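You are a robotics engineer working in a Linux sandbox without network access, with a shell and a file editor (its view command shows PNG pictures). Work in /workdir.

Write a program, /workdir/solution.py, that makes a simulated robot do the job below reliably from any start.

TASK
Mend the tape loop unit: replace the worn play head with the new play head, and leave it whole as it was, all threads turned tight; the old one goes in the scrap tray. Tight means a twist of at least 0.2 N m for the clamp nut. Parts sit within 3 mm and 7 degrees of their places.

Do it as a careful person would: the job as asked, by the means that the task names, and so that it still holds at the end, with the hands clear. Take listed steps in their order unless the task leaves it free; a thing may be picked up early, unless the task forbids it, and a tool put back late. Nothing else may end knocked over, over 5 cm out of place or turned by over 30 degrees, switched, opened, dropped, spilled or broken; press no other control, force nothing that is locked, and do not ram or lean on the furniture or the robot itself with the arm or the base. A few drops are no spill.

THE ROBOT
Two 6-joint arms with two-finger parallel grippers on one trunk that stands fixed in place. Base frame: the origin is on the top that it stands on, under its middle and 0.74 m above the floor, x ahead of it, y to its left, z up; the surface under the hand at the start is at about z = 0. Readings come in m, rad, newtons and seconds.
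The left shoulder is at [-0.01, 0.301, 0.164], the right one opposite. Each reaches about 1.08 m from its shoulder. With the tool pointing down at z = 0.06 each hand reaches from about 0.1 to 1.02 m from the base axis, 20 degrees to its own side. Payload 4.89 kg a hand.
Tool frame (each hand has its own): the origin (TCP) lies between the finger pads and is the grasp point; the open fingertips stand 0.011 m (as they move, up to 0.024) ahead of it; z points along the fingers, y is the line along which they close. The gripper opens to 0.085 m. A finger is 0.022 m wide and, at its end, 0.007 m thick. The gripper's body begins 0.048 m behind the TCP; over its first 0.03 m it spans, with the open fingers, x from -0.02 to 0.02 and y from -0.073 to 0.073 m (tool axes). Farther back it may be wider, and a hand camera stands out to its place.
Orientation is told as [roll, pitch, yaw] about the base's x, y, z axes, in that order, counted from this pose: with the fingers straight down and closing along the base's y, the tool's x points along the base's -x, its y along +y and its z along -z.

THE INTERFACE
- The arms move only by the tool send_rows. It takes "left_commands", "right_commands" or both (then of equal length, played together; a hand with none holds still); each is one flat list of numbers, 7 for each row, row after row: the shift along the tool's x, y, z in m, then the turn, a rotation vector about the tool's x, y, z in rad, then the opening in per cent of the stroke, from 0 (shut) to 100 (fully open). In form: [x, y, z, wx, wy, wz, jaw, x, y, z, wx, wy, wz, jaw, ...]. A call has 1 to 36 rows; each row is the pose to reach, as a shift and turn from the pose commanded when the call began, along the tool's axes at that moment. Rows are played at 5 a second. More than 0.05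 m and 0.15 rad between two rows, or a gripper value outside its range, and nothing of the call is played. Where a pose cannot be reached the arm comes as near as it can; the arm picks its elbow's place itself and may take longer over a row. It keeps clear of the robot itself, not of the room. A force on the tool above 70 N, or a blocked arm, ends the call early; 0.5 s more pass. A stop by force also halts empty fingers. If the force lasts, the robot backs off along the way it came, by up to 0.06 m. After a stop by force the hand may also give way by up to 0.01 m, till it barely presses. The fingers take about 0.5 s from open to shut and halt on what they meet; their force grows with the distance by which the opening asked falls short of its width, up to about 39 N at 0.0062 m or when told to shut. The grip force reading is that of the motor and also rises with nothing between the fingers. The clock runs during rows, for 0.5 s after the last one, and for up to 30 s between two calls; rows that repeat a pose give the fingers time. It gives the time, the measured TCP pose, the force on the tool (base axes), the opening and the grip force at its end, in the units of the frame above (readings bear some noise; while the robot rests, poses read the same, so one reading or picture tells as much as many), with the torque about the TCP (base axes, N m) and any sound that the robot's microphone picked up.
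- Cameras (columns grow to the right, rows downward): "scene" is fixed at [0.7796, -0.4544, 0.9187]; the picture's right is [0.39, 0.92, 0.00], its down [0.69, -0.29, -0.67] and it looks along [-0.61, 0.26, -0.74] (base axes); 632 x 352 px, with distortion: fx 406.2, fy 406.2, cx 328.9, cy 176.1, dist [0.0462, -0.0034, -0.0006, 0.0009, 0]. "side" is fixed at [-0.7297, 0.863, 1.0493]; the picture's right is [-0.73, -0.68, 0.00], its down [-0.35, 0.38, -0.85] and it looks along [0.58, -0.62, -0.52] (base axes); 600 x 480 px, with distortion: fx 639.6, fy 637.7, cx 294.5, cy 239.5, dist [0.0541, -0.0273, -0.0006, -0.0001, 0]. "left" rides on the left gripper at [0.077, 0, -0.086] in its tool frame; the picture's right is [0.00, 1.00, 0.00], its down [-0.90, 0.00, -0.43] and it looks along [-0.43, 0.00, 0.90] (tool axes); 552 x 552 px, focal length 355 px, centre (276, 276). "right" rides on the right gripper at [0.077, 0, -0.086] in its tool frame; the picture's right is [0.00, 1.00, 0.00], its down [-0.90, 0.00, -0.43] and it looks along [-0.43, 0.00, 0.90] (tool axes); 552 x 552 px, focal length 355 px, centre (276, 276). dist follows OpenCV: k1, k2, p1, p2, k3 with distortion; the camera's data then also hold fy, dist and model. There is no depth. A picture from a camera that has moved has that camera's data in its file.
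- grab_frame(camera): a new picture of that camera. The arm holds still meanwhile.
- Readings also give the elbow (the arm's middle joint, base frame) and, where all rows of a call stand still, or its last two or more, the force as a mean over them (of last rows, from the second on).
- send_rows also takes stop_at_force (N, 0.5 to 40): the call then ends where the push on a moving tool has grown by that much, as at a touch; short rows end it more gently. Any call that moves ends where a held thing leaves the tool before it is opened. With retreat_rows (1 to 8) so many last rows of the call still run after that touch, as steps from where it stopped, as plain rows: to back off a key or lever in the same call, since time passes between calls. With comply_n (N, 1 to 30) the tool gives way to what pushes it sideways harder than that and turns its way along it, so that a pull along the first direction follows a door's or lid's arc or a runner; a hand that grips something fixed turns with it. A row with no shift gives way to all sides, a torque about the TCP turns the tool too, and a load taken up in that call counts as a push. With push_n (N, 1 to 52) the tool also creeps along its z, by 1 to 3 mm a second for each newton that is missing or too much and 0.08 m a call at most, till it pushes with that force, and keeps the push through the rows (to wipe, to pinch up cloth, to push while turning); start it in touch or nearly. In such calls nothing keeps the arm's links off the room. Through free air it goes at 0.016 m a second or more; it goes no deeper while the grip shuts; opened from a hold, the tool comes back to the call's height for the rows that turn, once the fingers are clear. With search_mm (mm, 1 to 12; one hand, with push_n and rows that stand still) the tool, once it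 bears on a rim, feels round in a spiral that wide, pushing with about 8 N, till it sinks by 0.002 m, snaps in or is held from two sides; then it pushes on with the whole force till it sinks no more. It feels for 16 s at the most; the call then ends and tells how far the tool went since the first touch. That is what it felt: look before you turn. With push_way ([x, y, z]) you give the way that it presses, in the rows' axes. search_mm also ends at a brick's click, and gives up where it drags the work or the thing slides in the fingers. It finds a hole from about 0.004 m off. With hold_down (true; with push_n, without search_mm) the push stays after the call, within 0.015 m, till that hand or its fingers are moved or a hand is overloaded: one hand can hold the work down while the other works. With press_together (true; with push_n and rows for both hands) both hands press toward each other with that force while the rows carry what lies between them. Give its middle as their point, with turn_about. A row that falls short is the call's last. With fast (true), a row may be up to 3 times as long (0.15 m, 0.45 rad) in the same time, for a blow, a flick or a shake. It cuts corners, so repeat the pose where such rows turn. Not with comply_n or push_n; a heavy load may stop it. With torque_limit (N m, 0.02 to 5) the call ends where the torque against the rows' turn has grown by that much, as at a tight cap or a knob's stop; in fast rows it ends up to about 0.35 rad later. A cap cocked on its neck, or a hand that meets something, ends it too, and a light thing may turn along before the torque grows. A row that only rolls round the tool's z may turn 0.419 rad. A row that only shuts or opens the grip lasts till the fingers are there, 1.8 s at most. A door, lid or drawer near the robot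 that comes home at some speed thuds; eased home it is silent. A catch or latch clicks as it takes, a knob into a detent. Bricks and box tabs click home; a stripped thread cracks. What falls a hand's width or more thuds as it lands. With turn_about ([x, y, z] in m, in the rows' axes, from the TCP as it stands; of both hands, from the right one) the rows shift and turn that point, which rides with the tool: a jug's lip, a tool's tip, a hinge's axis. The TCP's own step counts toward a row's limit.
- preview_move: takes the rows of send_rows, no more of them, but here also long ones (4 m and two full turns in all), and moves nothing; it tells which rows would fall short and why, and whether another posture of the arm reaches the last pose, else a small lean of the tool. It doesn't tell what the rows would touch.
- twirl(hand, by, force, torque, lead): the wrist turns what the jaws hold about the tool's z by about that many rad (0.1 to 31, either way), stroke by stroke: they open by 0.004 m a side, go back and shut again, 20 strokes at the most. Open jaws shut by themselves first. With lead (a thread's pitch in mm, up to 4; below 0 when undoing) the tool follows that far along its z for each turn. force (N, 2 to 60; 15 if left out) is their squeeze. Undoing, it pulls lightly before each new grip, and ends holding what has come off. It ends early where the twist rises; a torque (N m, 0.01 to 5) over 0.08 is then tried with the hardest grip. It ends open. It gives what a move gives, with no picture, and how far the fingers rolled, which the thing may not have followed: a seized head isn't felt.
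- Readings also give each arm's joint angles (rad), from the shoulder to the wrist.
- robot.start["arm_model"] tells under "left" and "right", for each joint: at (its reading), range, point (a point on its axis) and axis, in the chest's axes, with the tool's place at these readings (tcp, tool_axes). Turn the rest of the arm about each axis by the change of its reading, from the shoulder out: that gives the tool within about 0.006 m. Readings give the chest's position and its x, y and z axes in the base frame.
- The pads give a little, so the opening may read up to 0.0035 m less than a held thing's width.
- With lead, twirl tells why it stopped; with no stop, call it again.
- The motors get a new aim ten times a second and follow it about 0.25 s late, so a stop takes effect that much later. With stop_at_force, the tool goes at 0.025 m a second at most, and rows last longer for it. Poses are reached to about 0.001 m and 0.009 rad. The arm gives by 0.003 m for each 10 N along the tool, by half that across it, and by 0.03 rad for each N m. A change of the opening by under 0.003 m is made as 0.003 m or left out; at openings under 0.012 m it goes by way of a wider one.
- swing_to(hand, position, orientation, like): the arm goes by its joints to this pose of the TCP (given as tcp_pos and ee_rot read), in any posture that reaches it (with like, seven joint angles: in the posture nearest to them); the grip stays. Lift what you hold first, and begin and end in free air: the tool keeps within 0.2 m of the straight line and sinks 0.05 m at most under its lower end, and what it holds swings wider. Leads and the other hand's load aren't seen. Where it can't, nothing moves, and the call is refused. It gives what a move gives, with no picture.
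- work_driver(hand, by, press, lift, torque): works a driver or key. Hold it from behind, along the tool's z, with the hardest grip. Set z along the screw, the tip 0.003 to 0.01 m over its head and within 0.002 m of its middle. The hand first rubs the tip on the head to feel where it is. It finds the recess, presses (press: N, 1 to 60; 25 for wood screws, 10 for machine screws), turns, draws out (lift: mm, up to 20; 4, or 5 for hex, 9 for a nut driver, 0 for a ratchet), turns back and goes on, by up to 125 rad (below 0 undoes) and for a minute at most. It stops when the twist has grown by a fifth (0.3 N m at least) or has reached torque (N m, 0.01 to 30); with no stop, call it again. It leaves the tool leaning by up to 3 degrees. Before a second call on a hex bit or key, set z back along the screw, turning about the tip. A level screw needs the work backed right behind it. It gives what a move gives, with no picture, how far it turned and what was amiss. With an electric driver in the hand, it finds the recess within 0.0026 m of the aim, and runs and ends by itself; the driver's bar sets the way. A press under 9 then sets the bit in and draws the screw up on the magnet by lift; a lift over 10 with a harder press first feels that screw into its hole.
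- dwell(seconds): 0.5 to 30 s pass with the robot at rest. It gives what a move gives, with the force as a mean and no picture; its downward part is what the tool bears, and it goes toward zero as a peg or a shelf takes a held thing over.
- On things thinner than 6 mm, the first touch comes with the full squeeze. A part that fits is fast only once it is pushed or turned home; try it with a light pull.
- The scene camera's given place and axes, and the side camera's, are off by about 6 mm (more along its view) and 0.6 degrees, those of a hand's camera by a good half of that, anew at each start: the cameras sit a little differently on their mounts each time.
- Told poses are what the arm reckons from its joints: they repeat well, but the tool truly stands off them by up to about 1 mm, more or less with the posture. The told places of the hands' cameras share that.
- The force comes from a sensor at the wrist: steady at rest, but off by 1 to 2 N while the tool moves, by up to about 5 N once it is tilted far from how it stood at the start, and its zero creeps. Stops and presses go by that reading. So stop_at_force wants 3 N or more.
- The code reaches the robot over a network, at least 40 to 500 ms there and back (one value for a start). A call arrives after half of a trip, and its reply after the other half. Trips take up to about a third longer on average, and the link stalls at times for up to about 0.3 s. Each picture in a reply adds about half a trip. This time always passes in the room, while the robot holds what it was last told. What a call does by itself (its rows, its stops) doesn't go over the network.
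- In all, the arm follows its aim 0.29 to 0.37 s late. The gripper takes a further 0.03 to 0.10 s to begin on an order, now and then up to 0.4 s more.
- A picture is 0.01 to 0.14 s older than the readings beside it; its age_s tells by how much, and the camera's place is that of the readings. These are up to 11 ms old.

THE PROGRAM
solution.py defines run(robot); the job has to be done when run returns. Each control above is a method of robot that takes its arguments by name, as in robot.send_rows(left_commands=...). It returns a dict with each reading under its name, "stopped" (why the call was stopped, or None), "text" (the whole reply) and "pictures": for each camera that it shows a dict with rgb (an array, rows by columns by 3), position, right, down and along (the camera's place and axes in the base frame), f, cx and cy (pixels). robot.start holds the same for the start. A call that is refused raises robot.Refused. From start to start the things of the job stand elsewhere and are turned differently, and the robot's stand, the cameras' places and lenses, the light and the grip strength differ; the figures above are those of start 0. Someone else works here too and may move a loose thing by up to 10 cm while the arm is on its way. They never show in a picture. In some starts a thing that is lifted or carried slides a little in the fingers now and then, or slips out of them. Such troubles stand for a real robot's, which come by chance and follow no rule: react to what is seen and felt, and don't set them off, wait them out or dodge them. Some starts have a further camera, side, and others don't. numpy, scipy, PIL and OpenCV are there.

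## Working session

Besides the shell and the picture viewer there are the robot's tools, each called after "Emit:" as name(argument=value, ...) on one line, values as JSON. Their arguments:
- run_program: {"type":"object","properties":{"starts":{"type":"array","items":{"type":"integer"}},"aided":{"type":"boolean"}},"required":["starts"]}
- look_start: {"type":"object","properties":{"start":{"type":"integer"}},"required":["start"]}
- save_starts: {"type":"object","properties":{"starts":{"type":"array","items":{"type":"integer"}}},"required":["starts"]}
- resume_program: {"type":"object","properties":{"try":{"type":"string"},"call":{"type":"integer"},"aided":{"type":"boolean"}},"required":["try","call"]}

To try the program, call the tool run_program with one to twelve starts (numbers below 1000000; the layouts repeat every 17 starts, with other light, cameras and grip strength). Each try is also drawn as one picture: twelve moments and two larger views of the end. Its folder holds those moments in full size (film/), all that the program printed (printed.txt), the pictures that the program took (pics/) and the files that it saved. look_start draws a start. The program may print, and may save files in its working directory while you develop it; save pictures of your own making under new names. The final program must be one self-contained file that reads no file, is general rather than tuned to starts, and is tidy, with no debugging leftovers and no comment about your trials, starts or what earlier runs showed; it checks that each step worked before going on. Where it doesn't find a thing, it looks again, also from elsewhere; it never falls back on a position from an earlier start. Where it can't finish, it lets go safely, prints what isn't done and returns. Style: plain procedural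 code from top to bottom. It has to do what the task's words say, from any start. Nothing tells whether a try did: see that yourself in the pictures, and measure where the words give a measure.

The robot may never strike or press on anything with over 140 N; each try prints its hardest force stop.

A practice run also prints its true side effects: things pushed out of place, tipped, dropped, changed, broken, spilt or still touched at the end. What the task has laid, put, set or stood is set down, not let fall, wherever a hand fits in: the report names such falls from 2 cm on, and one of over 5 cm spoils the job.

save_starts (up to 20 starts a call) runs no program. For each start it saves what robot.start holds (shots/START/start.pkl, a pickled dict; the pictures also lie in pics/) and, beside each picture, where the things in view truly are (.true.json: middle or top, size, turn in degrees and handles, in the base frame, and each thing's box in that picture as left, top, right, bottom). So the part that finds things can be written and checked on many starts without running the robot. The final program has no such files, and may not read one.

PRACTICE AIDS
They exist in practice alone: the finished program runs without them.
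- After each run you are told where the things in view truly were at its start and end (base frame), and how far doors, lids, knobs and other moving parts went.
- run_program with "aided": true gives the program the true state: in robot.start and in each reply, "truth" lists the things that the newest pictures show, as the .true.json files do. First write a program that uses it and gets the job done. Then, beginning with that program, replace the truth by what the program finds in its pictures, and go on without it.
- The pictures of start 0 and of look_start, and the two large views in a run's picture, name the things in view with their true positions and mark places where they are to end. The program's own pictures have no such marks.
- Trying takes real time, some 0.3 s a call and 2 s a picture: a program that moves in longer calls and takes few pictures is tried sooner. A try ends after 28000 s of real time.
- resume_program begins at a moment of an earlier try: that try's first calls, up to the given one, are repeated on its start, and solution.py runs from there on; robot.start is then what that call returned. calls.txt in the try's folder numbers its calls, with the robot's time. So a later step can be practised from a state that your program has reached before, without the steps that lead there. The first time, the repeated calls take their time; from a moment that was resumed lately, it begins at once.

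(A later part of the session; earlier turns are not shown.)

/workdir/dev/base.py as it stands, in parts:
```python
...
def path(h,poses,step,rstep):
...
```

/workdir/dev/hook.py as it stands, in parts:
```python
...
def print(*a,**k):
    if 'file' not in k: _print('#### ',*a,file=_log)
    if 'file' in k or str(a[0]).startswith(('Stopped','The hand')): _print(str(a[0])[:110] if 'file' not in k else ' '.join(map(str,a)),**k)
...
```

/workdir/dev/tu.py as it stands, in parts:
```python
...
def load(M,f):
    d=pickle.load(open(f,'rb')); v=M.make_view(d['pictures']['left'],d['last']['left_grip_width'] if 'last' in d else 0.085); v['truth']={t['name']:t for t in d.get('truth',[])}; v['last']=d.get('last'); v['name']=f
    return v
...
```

```bash
cd /workdir; sed -n 420,830p dev/sol.py
```

```text
        return False
    if shape in LYING and shape_of(name) not in LYING:
        # A head that has toppled lies with its top away from where it stood.
        if (pose[:3, 3] - state['stood']) @ pose[:3, 0] < 0:
            pose = pose @ frame(yaw=PI)
    state['things'][name], state['shapes'][name] = pose, shape
    return True


def map_table(views):
    """Mark the bare wood that hangs together with the table round the unit."""
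    points = lattice(*TABLE, [0]).reshape(len(TABLE[0]), len(TABLE[1]), 3)
    tones, seen = [], []
    for view in views:
        pixels = project(view, points)
        tones.append(sample(view['tone'], pixels))
        seen.append(visible(view, pixels))
    tones, seen = np.array(tones), np.array(seen)
    away = np.linalg.norm(points - where('unit')[:3, 3], axis=-1)
    state['wood'] = np.median(tones[seen & (away < 0.35) & (roof(points, 0.03) == 0)], axis=0)
    bare = np.zeros(away.shape, bool)
    for tone, shown in zip(tones - state['wood'], seen):
        light = tone[..., 0].astype(np.float32)
        even = cv2.morphologyEx(light, cv2.MORPH_GRADIENT, np.ones((3, 3))) < 0.25
        bare |= shown & even & (light > -0.7) & (np.abs(tone[..., 1:]) < [0.2, 0.12]).all(-1)
    bare = cv2.erode((bare & (roof(points, 0) == 0)).astype(np.uint8), np.ones((5, 5)), borderValue=0)
    labels = cv2.connectedComponents(bare)[1]
    state['bare'] = np.isin(labels, labels[(bare > 0) & (away < 0.25)])


# ---------------------------------------------------------------- moving the hand

DOWN = np.diag([-1.0, 1.0, -1.0, 1.0])
UP = np.array([0, 0, 1.0, 0, 0])
STROKE = 0.085
ARM_FOOT = np.array([0.06, 0.42])
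TABLE = (np.arange(0.08, 0.7, 0.005), np.arange(-0.5, 0.66, 0.005))
TURN_ROOM = "left joints allow a turn about the tool's z of"


def hand_pose(hand):
    return frame(hand[:3], hand[3], hand[4]) @ DOWN


def hand_of(pose, near_yaw=0.0):
    yaw, back = yaw_of(pose), -pose[:3, 2]
    lean = np.arctan2(back[0] * np.cos(yaw) + back[1] * np.sin(yaw), back[2])
    return np.r_[pose[:3, 3], near_yaw + wrap(yaw - near_yaw), lean]


def reading(name):
    return np.array(state['reply'][state['side'] + '_' + name], float)


def measured():
    roll, pitch, yaw = reading('ee_rot')
    return frame(reading('tcp_pos'), yaw, pitch, roll) @ DOWN


def here():
    joints = reading('joint angles')
    return hand_of(state['aim'], joints[-1] - joints[0])


def use(side):
    state['side'] = side
    state['aim'], state['opening'] = measured(), min(STROKE, float(reading('grip_width')))


def rows_for(hands):
    rows, turn = [], np.array([0, 0, 0, 1.0])
    for hand in hands:
        step = between(state['aim'], hand_pose(hand))
        quaternion = Rotation.from_matrix(step[:3, :3]).as_quat()
        turn = quaternion if quaternion @ turn > 0 else -quaternion
        sine = np.linalg.norm(turn[:3]) + 1e-12
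        rows += [*step[:3, 3], *(2 * np.arctan2(sine, turn[3]) * turn[:3] / sine),
                 100 * state['opening'] / STROKE]
    return {state['side'] + '_commands': [float(value) for value in rows]}


def line(goals, step, turn=0.13, start=None):
    hands, last = [], here() if start is None else start
    for goal in goals:
        change = goal - last
        count = int(max(np.linalg.norm(change[:3]) / step, np.linalg.norm(change[3:]) / turn)) + 1
        hands += [last + change * (i + 1) / count for i in range(count)]
        last = goal
    return hands


def reachable(hands):
    picks = np.unique(np.linspace(0, len(hands) - 1, 36).round().astype(int))
    try:
        answer = state['robot'].preview_move(**rows_for([hands[i] for i in picks]))
    except state['robot'].Refused:
        return False
    return 'every row' in answer['text']


def check_hold():
    name, offset = state['held']
    loose = name not in state['seated']
    if reading('grip_width') < 0.005 or (loose and reading('grasp_force') < 3):
        state['held'] = None
        if loose:
            pose = measured() @ offset
            state['things'][name] = frame([*pose[:2, 3], 0], yaw_of(pose))
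            state['lost'].add(name)
            state['stood'] = pose[:3, 3]
        raise Mishap(f'the {name} slipped out of the fingers')


def play(hands, **options):
    """Play rows; tell whether a touch or a torque that was asked for ended them."""
    for first in range(0, len(hands), 36):
        part = hands[first:first + 36]
        reply = state['reply'] = state['robot'].send_rows(**rows_for(part), **options)
        state['snapped'] |= 'snap' in reply['text']
        short = any('out of reach' in key for key in reply)
        freed = reply['stopped'] or short or 'push_n' in options
        state['aim'] = measured() if freed else hand_pose(part[-1])
        if state['held']:
            check_hold()
        if reply['stopped'] and options:
            return True
        if reply['stopped'] or short:
            raise Mishap(f"a move ended early: {reply['stopped'] or 'out of reach'}")
    return False


def move(*goals, step=0.03, turn=0.13, **options):
    return play(line(goals, step, turn), **options)


def settle():
    """In free air, draw the aim toward the measured pose, so that small errors don't add up."""
    error = to_twist(between(state['aim'], measured()))
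    large = np.linalg.norm(error[:3]) > 0.0015 or np.linalg.norm(error[3:]) > 0.015
    state['aim'] = state['aim'] @ to_pose(error * (1.0 if large else 0.4))


def set_opening(opening):
    state['opening'] = opening
    play([here()])


def ease_grip():
    """Hold no harder than carrying needs, since a hard squeeze flings a part that slips."""
    set_opening(float(reading('grip_width')) - 0.002)


def look():
    picture = state['robot'].grab_frame(camera='left')['pictures']['left']
    load = apply(measured(), load_points()) if state['held'] else None
    return make_view(picture, float(reading('grip_width')), load)


def filled(half_x, half_y, heights, middle=0.0):
    return lattice(middle + np.linspace(-half_x, half_x, 2 + int(half_x / 0.012)),
                   np.linspace(-half_y, half_y, 2 + int(half_y / 0.012)), heights)


def load_points():
    """Points on the held part, in the tool's frame, with some room for it to slide."""
    name, offset = state['held']
    half_x, half_y, height = size_of(name)
    return apply(offset, filled(half_x, half_y, [-0.3 * height, height]))


def hull(opening):
    """Points on the fingers, the gripper, the camera and the wrist, in the tool's frame."""
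    return np.vstack([filled(0.011, opening / 2 + 0.008, [0.024]), filled(0.011, opening / 2 + 0.012, [0]),
                      filled(0.014, opening / 2 + 0.033, [-0.017]), filled(0.02, opening / 4 + 0.052, [-0.048]),
                      filled(0.02, 0.07, [-0.075]), filled(0.04, 0.04, [-0.078]),
                      filled(0.022, 0.025, [-0.068], 0.078), filled(0.05, 0.05, [-0.15]),
                      lattice([-0.09, 0, 0.09], [-0.09, 0, 0.09], [-0.21])])


def headroom(hands, opening, margin, without=(), clutter=0.0):
    """How far the hand, at each of these poses, is above the table and what stands on it."""
    points = np.vstack([hull(opening), load_points()]) if state['held'] else hull(opening)
    points = np.array([apply(hand_pose(hand), points) for hand in hands])
    return (points[..., 2] - np.maximum(roof(points, margin, without), clutter * ~on_wood(points))).min(1)


def wrist_offset(hand):
    """Where the wrist is, seen from above, from the arm's foot."""
    return hand[:2] + 0.25 * np.sin(hand[4]) * np.array([np.cos(hand[3]), np.sin(hand[3])]) - ARM_FOOT


def route(goal, then=()):
    """Rows to a goal that keep low but clear of everything, or None if the arm can't follow any."""
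    start = here()
    step = 0.02 if state['held'] else 0.04
    opening = float(reading('grip_width')) if state['held'] else STROKE
    routes = []
    for via in [None, (0.27, 0.0), (0.27, 0.15), (0.3, 0.3), (0.4, 0.42), (0.35, 0.48)]:
        middle = (start + goal) / 2
        if via:
            middle[:2] = via
        hands = np.array([start] + line([middle, goal], step))
        # The arm can't bring its wrist close to its own foot.
        offsets = np.array([wrist_offset(hand) for hand in hands])
        radii, ramp = np.linalg.norm(offsets, axis=1), 0.02 * np.arange(len(hands))
        wanted = np.minimum(0.28, np.minimum(radii[0] + ramp, radii[-1] + ramp[::-1]))
        hands[:, :2] += offsets * np.maximum(wanted / radii - 1, 0)[:, None]
        clear = hands[:, 2] - headroom(hands, opening, 0.025, clutter=0.018) + 0.02
        if state['held']:
            hands[1:-1, 2] = min(start[2], goal[2])
        heights = np.max([hands[:, 2], clear, np.r_[clear[1:], 0], np.r_[0, clear[:-1]]], 0)
        hands[:, 2] = np.minimum(np.maximum.accumulate(heights), np.maximum.accumulate(heights[::-1])[::-1])
        length = np.linalg.norm(np.diff(hands[:, :3], axis=0), axis=1).sum()
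        routes.append((length + 3 * hands[:, 2].max() + 6 * hands[:, 2].mean() * bool(state['held']), hands))
    for _, hands in sorted(routes, key=lambda entry: entry[0])[:3]:
        rows = line([*hands, goal], 1.2 * step, 0.14)
        if reachable(rows + list(then)):
            return rows
    return None


def windings(goal):
    """The goal with each count of whole wrist turns that the joint may allow, the nearest first."""
    reach = wrist_offset(goal)
    if np.linalg.norm(reach) < 0.17:
        return []
    pan = -np.arctan2(reach[1], reach[0]) - np.arcsin(0.134 / np.linalg.norm(reach))
    yaws = [yaw for yaw in wrap(goal[3]) + np.array([-2 * PI, 0, 2 * PI]) if abs(yaw + pan) < 3.1]
    return [np.r_[goal[:3], yaw, goal[4]] for yaw in sorted(yaws, key=lambda yaw: abs(yaw + pan))]


def travel(goal, onward=()):
    """Go to a goal from which the hand can go on by these shifts; tell whether there was a way."""
    for wound in windings(goal):
        rows = route(wound, [wound + shift for shift in onward])
        if rows:
            if not state['held']:
                state['opening'] = STROKE
            play(rows)
            settle()
            return True
    return False


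def hover(goal, least):
    """The pose over a goal, at least so much higher, where hand and load are clear of everything."""
    opening = float(reading('grip_width')) if state['held'] else STROKE
    return goal + UP * max(least, 0.02 - headroom([goal], opening, 0.025)[0])


def rise(step=0.01):
    move(hover(here(), 0.0), step=step)
    settle()


def line_up(goal):
    over = np.r_[goal[:2], here()[2], goal[3:]]
    move(over, over, step=0.015)
    settle()


def push(force, rows, **options):
    """Press along the fingers, then ease off again."""
    play([here()] * rows, push_n=force, **options)
    move(here() + 0.0003 * max(0.0, reading('force')[2] - 1.5) * UP)
    state['aim'] = measured()


def view_from(target, distance, yaw, lean):
    """The pose of the hand at which its camera looks at a point."""
    hand = np.array([0, 0, 0, yaw, lean], float)
    hand[:3] = target - apply(hand_pose(hand), CAMERA + distance * CAMERA_AXIS)
    return hand


CAMERA = np.array([0.077, 0, -0.086])
CAMERA_AXIS = np.array([-0.4307, 0, 0.9025])


# ---------------------------------------------------------------- looking round

SURVEY = np.array([[0.55, 0.35, 0.42, 0, 0.3], [0.36, 0.33, 0.42, 0, 0.2],
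                   [0.3, 0.0, 0.42, 0, 0.15], [0.27, -0.22, 0.36, 0, 0.15]])
SECOND_SURVEY = np.array([[0.33, -0.25, 0.42, -0.6, 0.05], [0.36, 0.05, 0.42, -0.8, 0.05],
                          [0.42, 0.3, 0.42, 0.5, 0.1], [0.42, 0.5, 0.42, 0.6, 0.35]])
WORKPLACE = np.array([0.35, 0.08, 0])


def park_right_arm():
    use('right')
    start = here()
    move(np.r_[start[:2], 0.5, 0, 0], np.array([0.3, -0.25, 0.6, 0.3, 0]),
         np.array([0, -0.235, 0.6, 1.2, 0]), step=0.045)
    use('left')


def survey(stations):
    """Pictures of the whole table, taken from above all that stands on it."""
    views = []
    if not state['held']:
        state['opening'] = STROKE
    for station in stations:
        start = here()
        rows = line([np.r_[start[:2], max(start[2], station[2]), start[3:]], station], 0.045)
        if reachable(rows):
            play(rows)
            settle()
            views.append(look())
        elif travel(station):
            views.append(look())
    return views


def look_at(target, distance, turns=(0.0,)):
    """Pictures of a point from the arm's side of it, at these turns from the arm's line."""
    bearing = np.arctan2(*(target[:2] - ARM_FOOT)[::-1])
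    views = []
    for turn in turns:
        for lean in (0.2, 0.5, 0.8):
            station = view_from(target, distance, max(bearing, -0.6) + turn, lean)
            if travel(hover(station, 0.0)):
                views.append(look())
                break
    return views


def look_round_unit():
    """Close pictures of the unit from its four sides."""
    unit, views = where('unit'), []
    for turn, along in ((PI, 0.03), (PI / 2, 0), (0, -0.03), (-PI / 2, 0)):
        station = view_from(apply(unit, np.array([along, 0, 0.085])), 0.25, yaw_of(unit) + turn, 0.1)
        if travel(station):
            views.append(look())
    return views


def hunt(name):
    """Find a thing that isn't where it was thought to be: near by first, then everywhere."""
    last = state['things'].get(name, frame(WORKPLACE))[:3, 3]
    if name == 'unit':
        found = note(name, look_round_unit(), last, 0.13)
    else:
        found = name in state['things'] and (note(name, look_at(last, 0.25, (0, 0.7)), last, 0.13)
                                             or note(name, look_at(last, 0.36, (-0.6, 0.3)), last, 0.22))
    if not (found or any(note(name, survey(stations), WORKPLACE, 0.5) for stations in (SURVEY, SECOND_SURVEY))):
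        raise Trouble(f'the {name} is nowhere to be seen')
    state['lost'].discard(name)
    if name == 'unit' and np.linalg.norm(where(name)[:3, 3] - last) > 0.03:
        hunt(name)


def calibrate(views):
    """Fit the unit, with its cover on, and the camera's mount to each other."""
    edges = np.vstack([EDGES['unit'], placed(EDGES['cover'], SEATS['cover'])])
    slack = np.array([0.01, 0.01, 0.0005, 0.001, 0.001, 0.05])
    mount_slack = np.array([0.003, 0.003, 0.005, 0.006, 0.006, 0.006])
    state['mount'] = np.eye(4)
    unit, quality = fit(views, edges, where('unit'), slack, (12, 8, 5, 3, 2, 2), mount_slack)
    state['things']['unit'] = frame([*unit[:2, 3], 0], yaw_of(unit))
    return quality > 0.55


def take_stock():
    """Find the things on the table."""
    views = []
    for stations in (SURVEY, SECOND_SURVEY):
        views += survey(stations)
        if (note('unit', views, WORKPLACE, 0.45, least=0.15) and calibrate(views)
                and note('leaflet', views, WORKPLACE, 0.45, least=0.35)):
            break
    else:
        raise Mishap('the unit or its leaflet is not to be seen')
    close = look_round_unit()
    if len(close) < 2 or not calibrate(close):
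        raise Mishap('the unit was not where it had been')
    map_table(views)
    note('tray', views, WORKPLACE, 0.5)
    if note('pad', views, WORKPLACE, 0.5):
        state['stood'] = where('pad')[:3, 3]
        if not note('new head', views, state['stood'], 0.15):
            state['things']['new head'] = where('pad')
    if 'tray' not in state['things']:
        hunt('tray')
    hunt('new head')


def confirm(name):
    """Measure a thing anew from where the hand is. If it has gone, find it and answer False."""
    known = where(name)
    if note(name, [look()], known[:3, 3], 0.11, known, least=0.45) and gap(known, where(name)) < 0.015:
        return True
    state['lost'].add(name)
    if state['held']:
        raise Mishap(f'the {name} was not where it had been')
    hunt(name)
    return False


def check_load():
    """Over the unit, see that it is still in its place and how far a held cover has slid down."""
    name, offset = state['held']
    view = look()
    if fit([view], EDGES['unit'], where('unit'), FIXED, (2, 2))[1] < 0.3:
        state['lost'].add('unit')
        raise Mishap('the unit was not where it had been')
    if name == 'cover':
        view['free'][5:-5, 5:-5] = 1
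        offsets = [frame([0, 0, slide]) @ offset for slide in np.arange(0, 0.04, 0.001)]
        scores = [fit([view], any_contrast(EDGES[name]), measured() @ slid, FIXED, (2,))[1] for slid in offsets]
        state['held'] = name, offsets[np.argmax(scores - 0.005 * np.arange(len(scores)))]
```

```bash
cd /workdir; sed -n 830,1250p dev/sol.py
```

```text
# ---------------------------------------------------------------- taking and laying down

def upright_grips(name):
    """Grips from straight above, as poses of the hand in the part's frame, the handiest first."""
    shape = shape_of(name)
    if shape in LYING:
        return []
    turns = np.arange(8) * PI / 4 if shape == 'nut' else (0, PI)
    grips = [hand_pose([0, 0, GRIP[shape], turn, 0]) for turn in turns]
    return sorted(grips, key=lambda grip: abs(wrap(yaw_of(where(name) @ grip) + 0.7)))


def slanted_grip(turn, lean, tip_height=0.0, ahead=0.0, along=0.0):
    """A grip with the fingertips at this height, or as low as the table lets them go."""
    tip = [along - ahead * np.cos(turn), -ahead * np.sin(turn), max(tip_height, 0.003 + 0.011 * abs(np.sin(lean)))]
    return hand_pose([*tip, turn, lean]) @ frame([0, 0, -0.024])


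def awkward_grips(name):
    """Grips that only serve to move a part. A lying head stands once the slant is reversed."""
    shape = shape_of(name)
    half_x, _, height = size_of(name)
    small = half_x < 0.02
    slants = [(0, 0.87), (0, 0.79), (0, 0.96), (PI, -0.62)] if shape in LYING else []
    slants += [(turn + skew, lean) for skew in ((0, 0.35, -0.35, 0.6, -0.6) if small else (0,))
               for lean in (0, 0.35, 0.6, 0.8, -0.35)
               for turn in ((0, PI, PI / 2, -PI / 2) if small else (0, PI))]
    tip_height = 0.7 * height if shape in ('head', 'cover') else 0.0
    ahead = 0.008 if height < 0.015 else 0.0
    return [slanted_grip(turn, lean, tip_height, ahead * np.sign(lean), along)
            for along in ([-0.003] if shape in LYING else [0] if small else [0, half_x / 2, -half_x / 2])
            for turn, lean in slants]


def width_in(name, grip):
    half_x, half_y, _ = size_of(name)
    return 2 * (half_y if 'nut' in name else half_x * abs(grip[0, 1]) + half_y * abs(grip[1, 1]))


def opening_for(name, grip):
    spare = 0.03 if name == 'cover' else 0.008 if 'head' in name and name in state['seated'] else 0.016
    return width_in(name, grip) + spare


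def go_over(name, grips):
    """Bring the open hand over the first of these grips that has room and is in reach."""
    for grip in grips:
        goal = hand_of(where(name) @ grip)
        if name in state['seated'] or headroom([goal], opening_for(name, grip), 0.004, [name])[0] > -0.001:
            over = hover(goal, 0.05)
            if travel(over, [goal - over]):
                return grip
    return None


def drag_clear(name):
    """Press the shut fingers on a part that has no room for a grip, and drag it into the open."""
    pose, (half_x, half_y, height) = where(name), size_of(name)
    body = apply(pose, filled(half_x, half_y, [0]))

    def crowding(shift):
        swept = body + np.linspace(0.15, 1, 8)[:, None, None] * shift[:3]
        near = [roof(swept[-1], margin, [name]).max() > pose[2, 3] + 0.005 for margin in (0.015, 0.03, 0.06)]
        floor = on_wood(swept[-1]).mean() if pose[2, 3] == 0 else rests(frame(shift[:3]) @ pose)
        inward = max(0.0, 0.3 - np.linalg.norm(pose[:2, 3] + shift[:2] - ARM_FOOT))
        return 20 * np.mean(roof(swept, 0, [name]) > pose[2, 3] + 0.005) + sum(near) - 4 * floor + 30 * inward

    shifts = [np.r_[way, 0, 0, 0] for distance in (0.04, 0.09) for way in disc(distance, 16)]
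    for shift in sorted(shifts, key=crowding)[:4]:
        for lean, turn in [(lean, turn) for lean in (0, 0.35, 0.6) for turn in np.arange(12) * PI / 6]:
            goal = hand_of(pose @ slanted_grip(turn, lean, height + 0.011 * np.sin(lean)))
            over = hover(goal, 0.04)
            if headroom(line([goal + shift], 0.01, start=goal - shift / 9), 0, 0.004, [name]).min() < 0:
                continue
            sink = goal - over - 0.008 * UP
            if travel(over, [sink, sink + shift]):
                set_opening(0.0)
                if move(here() + sink, step=0.003, stop_at_force=4):
                    move(here() + shift, step=0.005, push_n=5, push_way=(-measured()[2, :3]).tolist())
                rise()
                state['things'][name] = frame(shift[:3]) @ pose
                state['lost'].add(name)
                return
    raise Trouble(f'the hand cannot get at the {name}')


def approach(name):
    """Bring the hand over an upright grip on a part; if there is none, move the part first."""
    for _ in range(8):
        for missing in state['lost'] & {name, 'unit', 'tray'}:
            hunt(missing)
        landmark = 'unit' if name in state['seated'] else name
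        grip = go_over(name, upright_grips(name))
        if grip is not None:
            if confirm(landmark):
                return grip
            continue
        if name in state['seated']:
            break
        grip = go_over(name, awkward_grips(name))
        if grip is None:
            drag_clear(name)
        elif confirm(name):
            grasp(name, grip)
            rise()
            lay_down()
    raise Trouble(f'the {name} cannot be brought to hand')


def grasp(name, grip):
    """From over a part, come down and shut the fingers on it."""
    pose, shape, opening = where(name), shape_of(name), opening_for(name, grip)
    goal = hand_of(pose @ grip, here()[3])
    state['opening'] = opening
    line_up(goal)
    if move(goal, step=0.005, stop_at_force=6) and measured()[2, 3] > goal[2] + 0.003:
        raise Mishap(f'the fingers met something on their way to the {name}')
    set_opening(0.0)
    # The fingers square the part to themselves and centre it between them.
    skew = frame(yaw=0.0 if shape == 'nut' else wrap(yaw_of(grip), PI / 2))
    grip = between(skew, grip)
    if abs(reading('grip_width') - width_in(name, grip)) > (0.006 if shape in LYING else 0.003):
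        set_opening(opening)
        state['lost'].add('unit' if name in state['seated'] else name)
        raise Mishap(f'the fingers did not close on the {name}')
    offset = np.linalg.inv(grip)
    offset[:3, 3] = between(measured(), pose)[:3, 3] * [1, 0, 1]
    if shape in LYING and abs(grip[1, 1]) > 0.7 and -0.85 < hand_of(np.linalg.inv(offset @ TIPPED))[4] < 1.0:
        offset, state['shapes'][name] = offset @ TIPPED, 'head'
    state['held'] = name, offset
    state['things'].pop(name, None)
    if name not in state['seated']:
        ease_grip()


def take(name):
    grasp(name, approach(name))


def release(pose):
    """Open the fingers, note where the part is and draw back."""
    name = state['held'][0]
    state['held'] = None
    set_opening(float(reading('grip_width')) + (0.03 if name == 'cover' else 0.008 if pose is None else 0.014))
    if pose is not None:
        state['things'][name] = pose
    rise(0.015)


def free_spots(poses, grips):
    """Where the held part may be laid on bare wood, turned like one of these poses, with room for these grips."""
    name = state['held'][0]
    spots = lattice(TABLE[0][::2], TABLE[1][::2], [0])[state['bare'][::2, ::2].ravel()]
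    spots = spots[np.linalg.norm(spots[:, :2] - ARM_FOOT, axis=1) > 0.26]
    half_x, half_y, height = size_of(name)
    body = filled(half_x, half_y, [0, height])
    others = [other for other in state['things'] if other not in ('new head', 'tray')]
    start = apply(where('unit'), np.array([-0.2, 0.1, 0]))
    choices = []
    for rank, pose in enumerate(poses):
        foot = spots[:, None] + apply(pose, body)
        good = (on_wood(foot) & (roof(foot, 0.022) == 0) & (roof(foot, 0.03 + height, others) == 0)).all(1)
        if 'head' in name:
            good &= (roof(foot, 0.09) < 0.04).all(1)
        hand = np.vstack([apply(pose @ grip, hull(opening_for(name, grip))) for grip in grips])
        hand = spots[good][:, None] + hand
        tops = roof(hand, 0.012)
        clear = ((tops == 0) | (hand[..., 2] > tops + 0.012)).all(1)
        for spot in spots[good][clear]:
            distance = np.linalg.norm(spot - start)
            cost = abs(distance - 0.38) + 0.2 * abs(spot[1] - 0.4) if name == 'cover' else distance
            cost += 2 * max(0.0, 0.32 - np.linalg.norm(spot[:2] - ARM_FOOT))
            choices.append((cost + 0.005 * rank, rank, spot))
    picked = []
    for _, rank, spot in sorted(choices, key=lambda choice: choice[0]):
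        if len(picked) < 25 and all(rank != other or np.linalg.norm(spot - taken) > 0.06 for other, taken in picked):
            picked.append((rank, spot))
    return [frame(spot) @ poses[rank] for rank, spot in picked]


def lower_onto(pose):
    """From over its place, lower the held part till it touches; tell whether it stands there."""
    name, offset = state['held']
    goal = hand_of(pose @ np.linalg.inv(offset), here()[3])
    line_up(goal)
    touched = move(goal - 0.01 * UP, step=0.003, stop_at_force=4)
    return touched and measured()[2, 3] < goal[2] + max(0.013, 0.6 * size_of(name)[2])


def bring_over(pose, least):
    goal = hand_of(pose @ np.linalg.inv(state['held'][1]))
    over = hover(goal, least)
    return travel(over, [goal - over])


def lay_down():
    """Set the held part on a free place of the table, where it can be taken up again."""
    name, offset = state['held']
    shape, grip = shape_of(name), np.linalg.inv(offset)
    if shape in LYING:
        yaws, next_grip = np.array([0, -1, 1, -2]) * PI / 4, slanted_grip(0, 0.87)
    else:
        yaws = np.array([0, -2, 2, 4, -1, 1, -3, 3]) * PI / 4 - yaw_of(grip)
        turn = yaw_of(grip) if shape == 'nut' else PI * (grip[1, 1] < 0)
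        next_grip = hand_pose([0, 0, GRIP[shape], turn, 0])
    for pose in free_spots([frame(yaw=yaw) for yaw in yaws], [grip, next_grip]):
        if bring_over(pose, 0.02):
            if lower_onto(pose):
                release(pose)
                if 'head' in name:
                    state['stood'] = pose[:3, 3]
                    state['lost'].add(name)
                return
            rise()
    raise Trouble(f'there is no free place for the {name}')


def empty_hand():
    if state['held'] and state['held'][0] in state['seated']:
        release(None)
    elif state['held']:
        rise()
        lay_down()


def retry(step, *arguments, tries=6):
    """Do a step; after a mishap, get the hand free and empty and do it again."""
    for _ in range(tries):
        try:
            empty_hand()
            return step(*arguments)
        except Mishap as mishap:
            print(f'Trying again, as {mishap}.')
            last = mishap
            if not state['held']:
                rise()
    raise Trouble(f'{last}, time after time')


# ---------------------------------------------------------------- the steps of the job

PITCH = 0.001


def turn_nut(angle, rate=0.4, **options):
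    """Turn the hand about the stud, clockwise from above, and follow the thread."""
    return move(here() - angle * np.array([0, 0, PITCH / (2 * PI), 1, 0]), turn=rate, **options)


def wind_back(way):
    """Open, turn the hand as far as it goes against this way of turning, and shut again."""
    room = state['reply'][TURN_ROOM][1 if way > 0 else 0] + 0.15 * way
    state['opening'] = 0.036
    play([here()] + line([here() - [0, 0, 0, room, 0]], 1, 0.4))
    set_opening(0.0)


def unscrew():
    turned = 0.0
    while turned < 12 * 2 * PI:
        wind_back(-1)
        stroke = state['reply'][TURN_ROOM][1] + 0.15
        turn_nut(stroke)
        turned -= stroke
        if turned > 4.5 * 2 * PI:
            start, before = here(), reading('force')[2]
            move(start + 0.003 * UP)
            if reading('force')[2] > before - 3.5:
                return
            move(start)
    raise Trouble('a nut does not come undone')


def screw_on():
    turned = 0.0
    for _ in range(15):
        wind_back(1)
        start, stroke = here()[3], state['reply'][TURN_ROOM][0] - 0.15
        rate = 0.4 if turned + stroke < 5.2 * 2 * PI else 0.15
        stopped = turn_nut(stroke, rate, torque_limit=0.12)
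        turned += start - here()[3]
        if stopped and tighten():
            return
    raise Trouble('a nut does not come tight')


def tighten():
    """Turn on in small steps till the twist is well over what is asked."""
    if state['reply'][TURN_ROOM][0] < 1.5:
        wind_back(1)
    twist = 0.0
    for _ in range(12):
        turn_nut(0.1)
        twist = max(twist, reading('ft_torque')[2])
        if twist > 0.29:
            break
    return twist > 0.25


def take_out(name):
    """Take a part off the unit and lift it clear."""
    take(name)
    if name in state['seated']:
        if 'nut' in name:
            unscrew()
            state['held'] = name, between(measured(), frame(measured()[:3, 3] - [0, 0, GRIP['nut']]))
        move(here() + 0.012 * UP, step=0.002)
        del state['seated'][name]
        ease_grip()
    rise(0.006)


def remove(name):
    if name in state['seated'] or name in state['lost']:
        take_out(name)
        lay_down()


def scrap_worn_head():
    name = 'worn head'
    take_out(name)
    tray, turn = where('tray'), yaw_of(np.linalg.inv(state['held'][1]))
    for quarter in sorted(np.arange(4) * PI / 2, key=lambda yaw: abs(wrap(yaw_of(tray) + yaw + 0.4))):
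        place = frame([0, 0, FLOORS['tray'][2]], quarter - turn)
        if bring_over(tray @ place, 0.09):
            confirm('tray')
            if not lower_onto(where('tray') @ place):
                raise Mishap('the worn head did not reach the floor of the tray')
            release(where('tray') @ place)
            return
    raise Trouble('the tray is out of reach')


def fit_in(name):
    """Bring a part to its seat and feel it in; it is still held afterwards."""
    take(name)
    rise()
    seat = where('unit') @ SEATS[name]
    if 'nut' in name:
        seat = seat @ frame([0, 0, 0.006], PI / 2 - yaw_of(np.linalg.inv(state['held'][1])))
    if not bring_over(seat, 0.02):
        raise Mishap(f'the seat of the {name} is out of reach')
    check_load()
    goal = hand_of(seat @ np.linalg.inv(state['held'][1]), here()[3])
    line_up(goal)
    touched = move(goal - 0.007 * UP, step=0.003, stop_at_force=4)
    if measured()[2, 3] > goal[2] + 0.0028:
        push(6, 3, search_mm=4)
    if not touched or measured()[2, 3] > goal[2] + 0.0065:
        state['lost'].add('unit')
        raise Mishap(f'the {name} did not go into its seat')
    state['seated'][name], state['snapped'] = SEATS[name], False


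def press_cover():
    set_opening(0.0)
    top = apply(where('unit'), np.array([0, 0, 0.137 + 0.024]))
    move(np.r_[top[:2], here()[2:]])
    move(np.r_[top, here()[3:]] - 0.005 * UP, step=0.003, stop_at_force=4)
    for force in (25, 38, 50):
        if not state['snapped']:
            push(force, 12)
    rise()
    if not state['snapped']:
        take_out('cover')
        raise Mishap('the cover did not snap home')


def refit(name):
    if name in state['seated']:
        take(name)
    else:
        fit_in(name)
    if 'nut' in name:
        screw_on()
    elif name != 'cover':
        push(12, 6)
    release(None)
    set_opening(STROKE)
    confirm('unit')
    if name == 'cover':
        press_cover()


def let_go():
    """Set down whatever is held and lift the hand clear."""
    try:
        empty_hand()
    except Trouble:
        if state['held']:
            move(here() * (1 - UP), step=0.004, stop_at_force=4)
            release(None)
    rise()
    travel(SURVEY[1])


def run(robot):
    state.update(robot=robot, reply=robot.start, mount=np.eye(4), wood=np.zeros(3), held=None,
                 bare=np.zeros((1, 1), bool),
                 snapped=False, stood=np.zeros(3), things={}, shapes={}, lost=set(),
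                 seated={name: seat for name, seat in SEATS.items() if name != 'new head'})
    outer = ['cover', 'left nut', 'right nut', 'bar', 'shield']
    steps = [('move the right arm aside', park_right_arm), ('find the things', take_stock),
             ('stand the new head up', approach, 'new head')]
    steps += [(f'take off the {name}', remove, name) for name in outer]
    steps += [('put the worn head in the scrap tray', scrap_worn_head)]
    steps += [(f'fit the {name}', refit, name) for name in ['new head'] + outer[::-1]]
    try:
        while steps:
            retry(*steps[0][1:])
            steps.pop(0)
    except (Trouble, robot.Refused) as trouble:
        print(f'Stopped, as {trouble}. Not done: ' + '; '.join(step[0] for step in steps) + '.')
    try:
        let_go()
    except (Trouble, robot.Refused) as trouble:
        print(f'The hand could not be drawn back, as {trouble}.')
```

```bash
cd /workdir; cat dev/hook.py; cat dev/mk.sh dev/res.py dev/sum.sh dev/lg.sh dev/tu.py dev/sh1.py dev/ed.py; ls runs
```

```text
# ======================= DEV HOOK (not part of the final program)
import pickle as _pk, sys as _sys, time as _time, traceback as _tb
_log=open('log.txt','w',buffering=1)
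def L(*a): print(*a,file=_log)
_D={'n':0,'pic':0,'truth':{},'t':0}
def _r(x,k=1000,d=1): return np.round(np.array(x,float)*k,d).tolist()
_TN={'cover':'head cover','left nut':'clamp nut','right nut':'clamp nut','bar':'clamp bar','shield':'head shield','worn head':'worn play head','new head':'new play head','unit':'tape loop unit','tray':'scrap tray','pad':'spare head pad','leaflet':'echo leaflet'}
def _true(name,near):
    c=[t for t in _D.get('now',[]) if t['name']==_TN[name]]
    return min(c,key=lambda t:np.linalg.norm(np.array(t['centre'])-near)) if c else None
class _Proxy:
    def __init__(s,r): s.r=r; s.start=r.start; s.Refused=r.Refused
    def __getattr__(s,name):
        def call(**kw):
            _D['n']+=1
            who='<'.join([f.name for f in _tb.extract_stack()[-8:-1][::-1] if f.name not in('play','wrapped','retry','run','_run','<module>','call','main')][:3])
            try: rep=getattr(s.r,name)(**kw)
            except s.r.Refused as e: L(_D['n'],who,'REFUSED',str(e)[:200]); raise
            if name=='preview_move':
                if 'every row' not in rep['text']: L(_D['n'],'preview:',rep['text'].replace('\n',' ')[27:100])
                return rep
            if 'truth' in rep:
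                _D['now']=rep['truth']; held=state.get('held'); cnt={}
                for t in rep['truth']:
                    if 'centre' not in t or 'lead' in t['name'] and 'board' not in t['name'] or 'plug' in t['name']: continue
                    k=t['name']
                    if k=='clamp nut':
                        old=_D.get('nuts',[])
                        if len(old)==2 and not(held and 'nut' in held[0]) and min(np.linalg.norm(np.array(o)-t['centre']) for o in old)>.0035: L('   !!MOVED nut',old,'->',t['centre'],t.get('tilt'))
                        continue
                    o=_D['truth'].get(k)
                    if held and _TN[held[0]]==k: _D['truth'][k]=t; continue
                    if o is None: _D['truth'][k]=t
                    elif np.linalg.norm(np.array(o['centre'])-t['centre'])>.0035 or abs(o.get('tilt',0)-t.get('tilt',0))>5:
                        L('   !!MOVED',k,o['centre'],o.get('yaw'),o.get('tilt'),'->',t['centre'],t.get('yaw'),t.get('tilt')); _D['truth'][k]=t
                _D['nuts']=[t['centre'] for t in rep['truth'] if t['name']=='clamp nut']
            if name=='grab_frame':
                _D['pic']+=1; p=dict(rep['pictures'][kw['camera']]); img=p.pop('rgb')
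                cv2.imwrite('v%03d.png'%_D['pic'],img[:,:,::-1])
                _pk.dump(dict(pic=p,truth=rep.get('truth',[]),width=float(reading('grip_width')),tcp=measured(),state={k:v for k,v in state.items() if k not in('robot','reply')}),open('v%03d.pkl'%_D['pic'],'wb'))
                L(_D['n'],who,'PIC',_D['pic']); return rep
            sd=state.get('side','left'); n=len(kw.get(sd+'_commands',[]))//7
            opt={k:v for k,v in kw.items() if 'commands' not in k}
            ex=[l for l in rep['text'].split('\n') if not l.startswith(('left_','right_','time','chest','left joints','right joints','head pan','truth'))]
            ih=''
            if state.get('held'):
                nm,off=state['held']; ro,pi,ya=rep['left_ee_rot']; T=frame(rep['left_tcp_pos'],ya,pi,ro)@DOWN
                c=apply(T@off,np.array([0,0,size_of(nm)[2]/2])); t=_true(nm,c)
                if t: ih='IH %s y%.0f t%s'%(_r((np.array(t['centre'])-c)@T[:3,:3],d=0),np.degrees(wrap(np.radians(t['yaw'])-yaw_of(T@off),PI/2)) if 'nut' not in nm else 0,t['tilt'])
            L(_D['n'],'t%.0f'%rep['time'],who,n,opt or '',_r(rep[sd+'_tcp_pos']),_r(rep[sd+'_ee_rot'][1:],1,2),'F',rep[sd+'_force'],'T',rep[sd+'_ft_torque'][2],'w',_r(rep[sd+'_grip_width']),ih,' '.join(ex)[:200])
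            return rep
        return call
_find=find
def find(name,views,centre,radius,known=None):
    t0=_time.process_time(); q,shape,pose=_find(name,views,centre,radius,known)
    c=apply(pose,np.array([0,.012 if name=='unit' else 0,0])); t=_true(name,c)
    L('   FIND',name,'r',radius,'q %.2f'%q,shape,_r(pose[:3,3]),'%.1f'%np.degrees(yaw_of(pose)),('ERR %s %.1f tilt %s'%(_r(c[:2]-t['centre'][:2]),np.degrees(wrap(yaw_of(pose)-np.radians(t['yaw']),PI/2)),t['tilt'])) if t else '','%.1fs'%(_time.process_time()-t0))
    return q,shape,pose
_fit=fit
def fit(views,edges,start,slack,reaches=(5,3,2,2),mount_slack=0.0):
    r=_fit(views,edges,start,slack,reaches,mount_slack)
    if _tb.extract_stack()[-2].name not in('find','<listcomp>') and not(len(edges)<80 and state['held']): L('   FIT',_tb.extract_stack()[-2].name,'q %.2f'%r[1],_r(to_twist(between(start,r[0]))))
    return r
_retry=retry
def retry(step,*a,**k):
    L('==== STEP',step.__name__,*a,'t',state['reply']['time']); return _retry(step,*a,**k)
_print=print
def print(*a,**k):
    if 'file' not in k: _print('#### ',*a,file=_log)
    if 'file' in k or str(a[0]).startswith(('Stopped','The hand')): _print(str(a[0])[:110] if 'file' not in k else ' '.join(map(str,a)),**k)
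_run=run
def run(robot):
    try: _run(_Proxy(robot))
    except Exception: L(_tb.format_exc()); raise
    L('==== END t',state['reply']['time'],'mount',_r(to_twist(state['mount'])))
#!/bin/sh
cd /workdir; cat dev/sol.py dev/hook.py $@ > solution.py; python3 -m py_compile solution.py
# res.py run pic codefile : solution.py that restores the state saved with that picture and runs body() from codefile
import sys,pickle,base64,zlib,re,subprocess
run,n,code=sys.argv[1].replace('_','_start'),int(sys.argv[2]),sys.argv[3]
d=pickle.load(open(f'/workdir/runs/{run}/v{n:03d}.pkl','rb'))
call=[l.split()[0] for l in open(f'/workdir/runs/{run}/log.txt') if re.search(r'PIC %d$'%n,l)][0]
blob=base64.b64encode(zlib.compress(pickle.dumps(d['state']))).decode()
open('/workdir/tmp/x.py','w').write(f'''
import base64,zlib
def _run(robot):
    state.update(_pk.loads(zlib.decompress(base64.b64decode("{blob}"))),robot=robot)
    _D['n']={call}; _D['pic']={n}
    state['reply']=robot.dwell(seconds=0.5)
    body()
'''+open(code).read())
subprocess.run(['sh','/workdir/dev/mk.sh','/workdir/tmp/x.py']); print('resume',run,'call',call)
#!/bin/sh
# sum.sh runnumber
for d in /workdir/runs/$1_start*; do echo "--- $(basename $d) $(grep '==== END' $d/log.txt | cut -c10-18)"; grep -E "####|MOVED|thud|crack" $d/log.txt | sed -e 's/Trying again, as//' -e 's/, / /g' -e 's/ F \[.*heard/ heard/' | cut -c1-${2:-120} | uniq -c | head -${3:-8}; done
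#!/bin/sh
# lg.sh dir from-regex nlines width
d=$(echo $1 | sed 's/_\([0-9]\)/_start\1/')
awk -v pat="$2" '$0~pat{on=1} on' /workdir/runs/$d/log.txt | grep -v "wind_back\|line_up\|look<\|preview:\|unscrew\|screw_on" | sed -e 's/stopped in row \([0-9]*\) (left hand): the force on the tool ch.*/STOP/;s/stopped in row \([0-9]*\) (left hand): //;s/, / /g;s/stop_at_force/saf/;s/move<//;s/\.0\b//g;s/the left tool went since the first touch//;s/ T [-0-9.]*//;s/set_opening/so/' -e "s/'//g" | cut -c1-${4:-150} | head -${3:-30}
import sys,pickle,time,glob,os; sys.path.insert(0,'/workdir/dev')
import numpy as np, cv2
np.set_printoptions(precision=2,suppress=True,linewidth=200)
def load(M,f):
    d=pickle.load(open(f,'rb')); v=M.make_view(d['pictures']['left'],d['last']['left_grip_width'] if 'last' in d else 0.085); v['truth']={t['name']:t for t in d.get('truth',[])}; v['last']=d.get('last'); v['name']=f
    return v
def crop(M,v,edges,T,half,size=300,text=''):
    c=M.apply(T,edges[:,:3].mean(0)); uv=M.project(v,c); d=np.linalg.norm(c-v['told'][:3,3]); s=size/(2*half*v['f']/d)
    A=np.array([[-s,0,size/2+s*uv[0]],[0,-s,size/2+s*uv[1]]])
    im=cv2.warpAffine(v['rgb'][:,:,::-1],A,(size,size),flags=cv2.INTER_CUBIC); im=np.ascontiguousarray((255*np.clip(im/max(np.percentile(im,99.5),1),0,1)**.7).astype(np.uint8))
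    t=M.trace(v,edges,T,2)
    for i,p in enumerate(M.project(v,M.apply(T,edges[:,:3]))@A[:,:2].T+A[:,2]):
        if np.abs(p).max()<1e4: cv2.circle(im,(int(p[0]),int(p[1])),1,(0,255,0) if t['weights'][i]>.3 and abs(t['offsets'][i])<1.2 else (0,0,255) if t['seen'][i] else (255,0,0),-1)
    cv2.putText(im,text,(3,14),0,.45,(255,255,0),1)
    return im
def sheet(ims,cols,out='/workdir/tmp/m.png'):
    ims=list(ims)
    while len(ims)%cols: ims.append(ims[0]*0)
    cv2.imwrite(out,np.vstack([np.hstack(ims[i:i+cols]) for i in range(0,len(ims),cols)]))
def rundir(s): return f'/workdir/runs/{"008" if s in (2,3,8,11) else "013"}_start{s}'
def loadv(M,run,n,restore=True):
    f=f'/workdir/runs/{run}/v{n:03d}'; d=pickle.load(open(f+'.pkl','rb')); p=dict(d['pic'],rgb=cv2.imread(f+'.png')[:,:,::-1])
    v=M.make_view(p,d['width']); v['truth']=d['truth']; v['st']=d['state']; v['tcp']=d['tcp']
    if restore: M.state.update(pickle.loads(pickle.dumps(d['state'])))
    return v
def full(M,v,edges,T,size=552,text=''):
    im=np.ascontiguousarray((255*(v['rgb'][::-1,::-1,::-1]/255)**.7).astype(np.uint8)); im=cv2.resize(im,(size,size),interpolation=cv2.INTER_CUBIC); k=size/552
    t=M.trace(v,edges,T,2)
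    for i,p in enumerate((551.5-M.project(v,M.apply(T,edges[:,:3])))*k):
        if np.abs(p).max()<1e4: cv2.circle(im,(int(p[0]),int(p[1])),1,(0,255,0) if t['weights'][i]>.3 and abs(t['offsets'][i])<1.2 else (0,0,255) if t['seen'][i] else (255,0,0),-1)
    cv2.putText(im,text,(3,14),0,.45,(255,255,0),1)
    return im
# sh1.py run:n run:n ... -> sheet of raw pictures
from tu import *
ims=[]
size=int(os.environ.get('SZ',400))
for a in sys.argv[1:]:
    r,ns=a.split(':'); r=r.replace('_','_start')
    for n in ns.split(','):
        im=cv2.imread(f'/workdir/runs/{r}/v{int(n):03d}.png'); im=np.ascontiguousarray((255*(im[::-1,::-1]/255)**.7).astype(np.uint8)); im=cv2.resize(im,(size,size),interpolation=cv2.INTER_AREA)
        cv2.putText(im,f'{r} {n}',(3,14),0,.45,(255,255,0),1); ims.append(im)
sheet(ims,int(os.environ.get('C',4)))
import re
class S:
    def __init__(s,f='/workdir/dev/sol.py'): s.f=f; s.s=open(f).read()
    def rep(s,a,b,n=1):
        assert s.s.count(a)==n,(s.s.count(a),a); s.s=s.s.replace(a,b)
    def func(s,name,new):
        m=re.search(r'^def %s\([^\n]*\n(?:(?:[ ]+[^\n]*)?\n)*'%name,s.s,re.M); assert m,name
        s.s=s.s[:m.start()]+(new.strip('\n')+'\n\n\n' if new else '')+s.s[m.end():]
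    def save(s): open(s.f,'w').write(s.s.rstrip('\n')+'\n')
002_start0
003_start0
004_start0
005_start0
006_start0
007_start0
008_start11
008_start2
008_start3
008_start8
009_start0
010_start0
011_start0
012_start0
013_start0
013_start1
013_start10
013_start12
013_start13
013_start14
013_start15
013_start4
013_start5
013_start6
013_start7
013_start9
014_start0
014_start2
014_start4
014_start7
015_start0
015_start1
015_start11
015_start13
015_start2
015_start8
016_start0
016_start1
016_start10
016_start12
016_start14
016_start15
016_start16
016_start2
016_start3
016_start5
016_start6
016_start9
017_start15
018_start11
018_start15
018_start3
018_start5
018_start7
019_start1
020_start11
020_start15
020_start16
020_start2
020_start3
020_start5
020_start7
```

```bash
cd /workdir; cat > dev/slips.py <<'E'
import re,glob,sys,numpy as np
for f in sorted(glob.glob('runs/0*/log.txt')):
    if not any(f.startswith('runs/'+a) for a in sys.argv[1:]): continue
    L=open(f).read().split('\n'); p0=None; prev=None
    for i,l in enumerate(L):
        m=re.match(r'\d+ t(\d+) (\S+) (\d+) (?:\{.*?\})? ?\[([-\d., ]+)\]',l)
        if m:
            p=np.array(eval(m.group(4))); 
            if 'set_opening<grasp' in l: p0=p; t0=int(m.group(1)); path=0
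            elif p0 is not None and prev is not None: path+=np.linalg.norm(p-prev)
            prev=p; who=m.group(2); t=int(m.group(1))
        if 'slipped out' in l and p0 is not None:
            nx=[x for x in L[i:i+12] if 'MOVED' in x][:1]
            print(f[5:-8],l.split('as the ')[1].split(' slipped')[0],who[:28],'d',(prev-p0).round().astype(int),'|%d| path %d'%(np.linalg.norm(prev-p0),path),'z',int(prev[2]),'dt',t-t0)
E
python3 dev/slips.py 015 016 017 018 019 020
```

```text
015_start11 cover survey<hunt<confirm d [-339 -278  365] |570| path 6644 z 420 dt 104
016_start15 shield travel<bring_over<lay_down d [148 416 -76] |447| path 523 z 47 dt 11
016_start15 shield travel<bring_over<fit_in d [-21 -88  30] |95| path 112 z 56 dt 3
016_start2 shield move<rise<take_out d [ 0  0 38] |38| path 38 z 161 dt 4
016_start3 new head travel<bring_over<fit_in d [-255 -260  161] |398| path 419 z 202 dt 9
016_start3 bar move<rise<fit_in d [ 0  0 34] |33| path 33 z 58 dt 2
016_start5 cover travel<bring_over<lay_down d [256 301   5] |395| path 500 z 132 dt 13Traceback (most recent call last):
  File "/workdir/dev/slips.py", line 14, in <module>
    print(f[5:-8],l.split('as the ')[1].split(' slipped')[0],who[:28],'d',(prev-p0).round().astype(int),'|%d| path %d'%(np.linalg.norm(prev-p0),path),'z',int(prev[2]),'dt',t-t0)
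                  ~~~~~~~~~~~~~~~~~~^^^
IndexError: list index out of range
```

```bash
cd /workdir; sed -i "s/l.split('as the ')\[1\].split(' slipped')\[0\]/l.split('the ')[1].split(' slipped')[0]/" dev/slips.py; python3 dev/slips.py 017 018 019 020 | cut -c1-120; python3 - <<'E'
import json
d=json.load(open('/workdir/shots/0/pics/000_scene.true.json')) if __import__('os').path.exists('/workdir/shots/0/pics/000_scene.true.json') else None
print(str(d)[:1500])
E
ls shots/0 shots/0/* | head
```

```text
020_start11 cover travel<bring_over<_run_code d [-172  -30   42] |179| path 214 z 86 dt 6
020_start11 cover travel<bring_over<_run_code d [-276  -50   62] |287| path 322 z 107 dt 8
020_start11 cover travel<bring_over<lay_down d [-161  -27   41] |168| path 1067 z 86 dt 20
020_start15 cover travel<bring_over<lay_down d [-51   4  55] |74| path 1044 z 100 dt 20
020_start16 cover travel<bring_over<lay_down d [-1 -1 40] |39| path 1140 z 85 dt 24
020_start16 cover move<rise<_run_code d [-1  0 40] |40| path 40 z 85 dt 4
020_start2 cover travel<bring_over<_run_code d [-212  -50   41] |221| path 257 z 85 dt 7
020_start2 cover travel<bring_over<lay_down d [110  22  40] |118| path 898 z 86 dt 18
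020_start3 cover travel<bring_over<lay_down d [435 367 -32] |569| path 691 z 85 dt 19
020_start3 cover travel<bring_over<_run_code d [-134  -58   40] |152| path 186 z 85 dt 6
020_start3 cover travel<bring_over<_run_code d [-209  -89   61] |235| path 268 z 105 dt 7
020_start3 cover travel<bring_over<_run_code d [-145 -109  128] |221| path 241 z 173 dt 7
020_start5 cover travel<bring_over<_run_code d [-87  13  58] |105| path 129 z 102 dt 6
020_start5 cover travel<bring_over<lay_down d [-271   22   59] |278| path 1080 z 103 dt 21
020_start7 cover travel<bring_over<_run_code d [ -4   2 129] |128| path 129 z 174 dt 5
{'time_s': 0.0, 'things': [{'name': 'tape loop unit', 'centre': [0.196, -0.108, 0.066], 'size': [0.3, 0.18, 0.132], 'yaw': -86.0, 'tilt': 0, 'foot_top_z': [0.0, 0.132], 'box': [300, 162, 428, 261]}, {'name': 'new play head', 'centre': [0.16, 0.183, 0.011], 'size': [0.018, 0.022, 0.03], 'yaw': -86.0, 'tilt': 90, 'foot_top_z': [-0.001, 0.023], 'box': [438, 169, 450, 181]}, {'name': 'head cover', 'centre': [0.184, -0.109, 0.105], 'size': [0.197, 0.052, 0.065], 'yaw': -86.0, 'tilt': 0, 'foot_top_z': [0.072, 0.137], 'box': [323, 162, 400, 217]}, {'name': 'echo scrap', 'top': [0.24, -0.363, 0.004], 'size': [0.104, 0.104], 'yaw': -89.0}, {'name': 'echo leaflet', 'centre': [0.463, -0.039, 0.133], 'size': [0.42, 0.193, 0.265], 'yaw': -94.0, 'tilt': 0, 'foot_top_z': [0.0, 0.265], 'box': [340, 230, 537, 359]}, {'name': 'red kids t-shirt', 'centre': [0.452, -0.618, 0.044], 'corners': [[0.337, -0.662, 0.014], [0.53, -0.668, 0.008], [0.544, -0.555, 0.013], [0.364, -0.596, 0.01]], 'top_z': 0.138, 'own_corners': [[0.446, -0.558, 0.01], [0.46, -0.619, 0.006], [0.349, -0.661, 0.005], [0.534, -0.571, 0.005]], 'lies_open': 0.16, 'neck': [0.422, -0.663, 0.009], 'box': [150, 336, 212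, 358]}, {'name': 'merch bin', 'centre': [0.44, -0.613, 0.043], 'size': [0.126, 0.3, 0.085], 'yaw': -90.0, 'tilt': 0, 'foot_top_z': [0.0, 0.085], 'box': [139, 290, 221, 358]}]}
shots/0/start.pkl

shots/0:
pics
start.pkl

shots/0/pics:
000_left.json
000_left.png
000_left.true.json
```

```bash
cd /workdir/dev; SZ=500 C=3 python3 sh1.py 016_15:5,6,7,29,30,31
```

```text
(no output)
```

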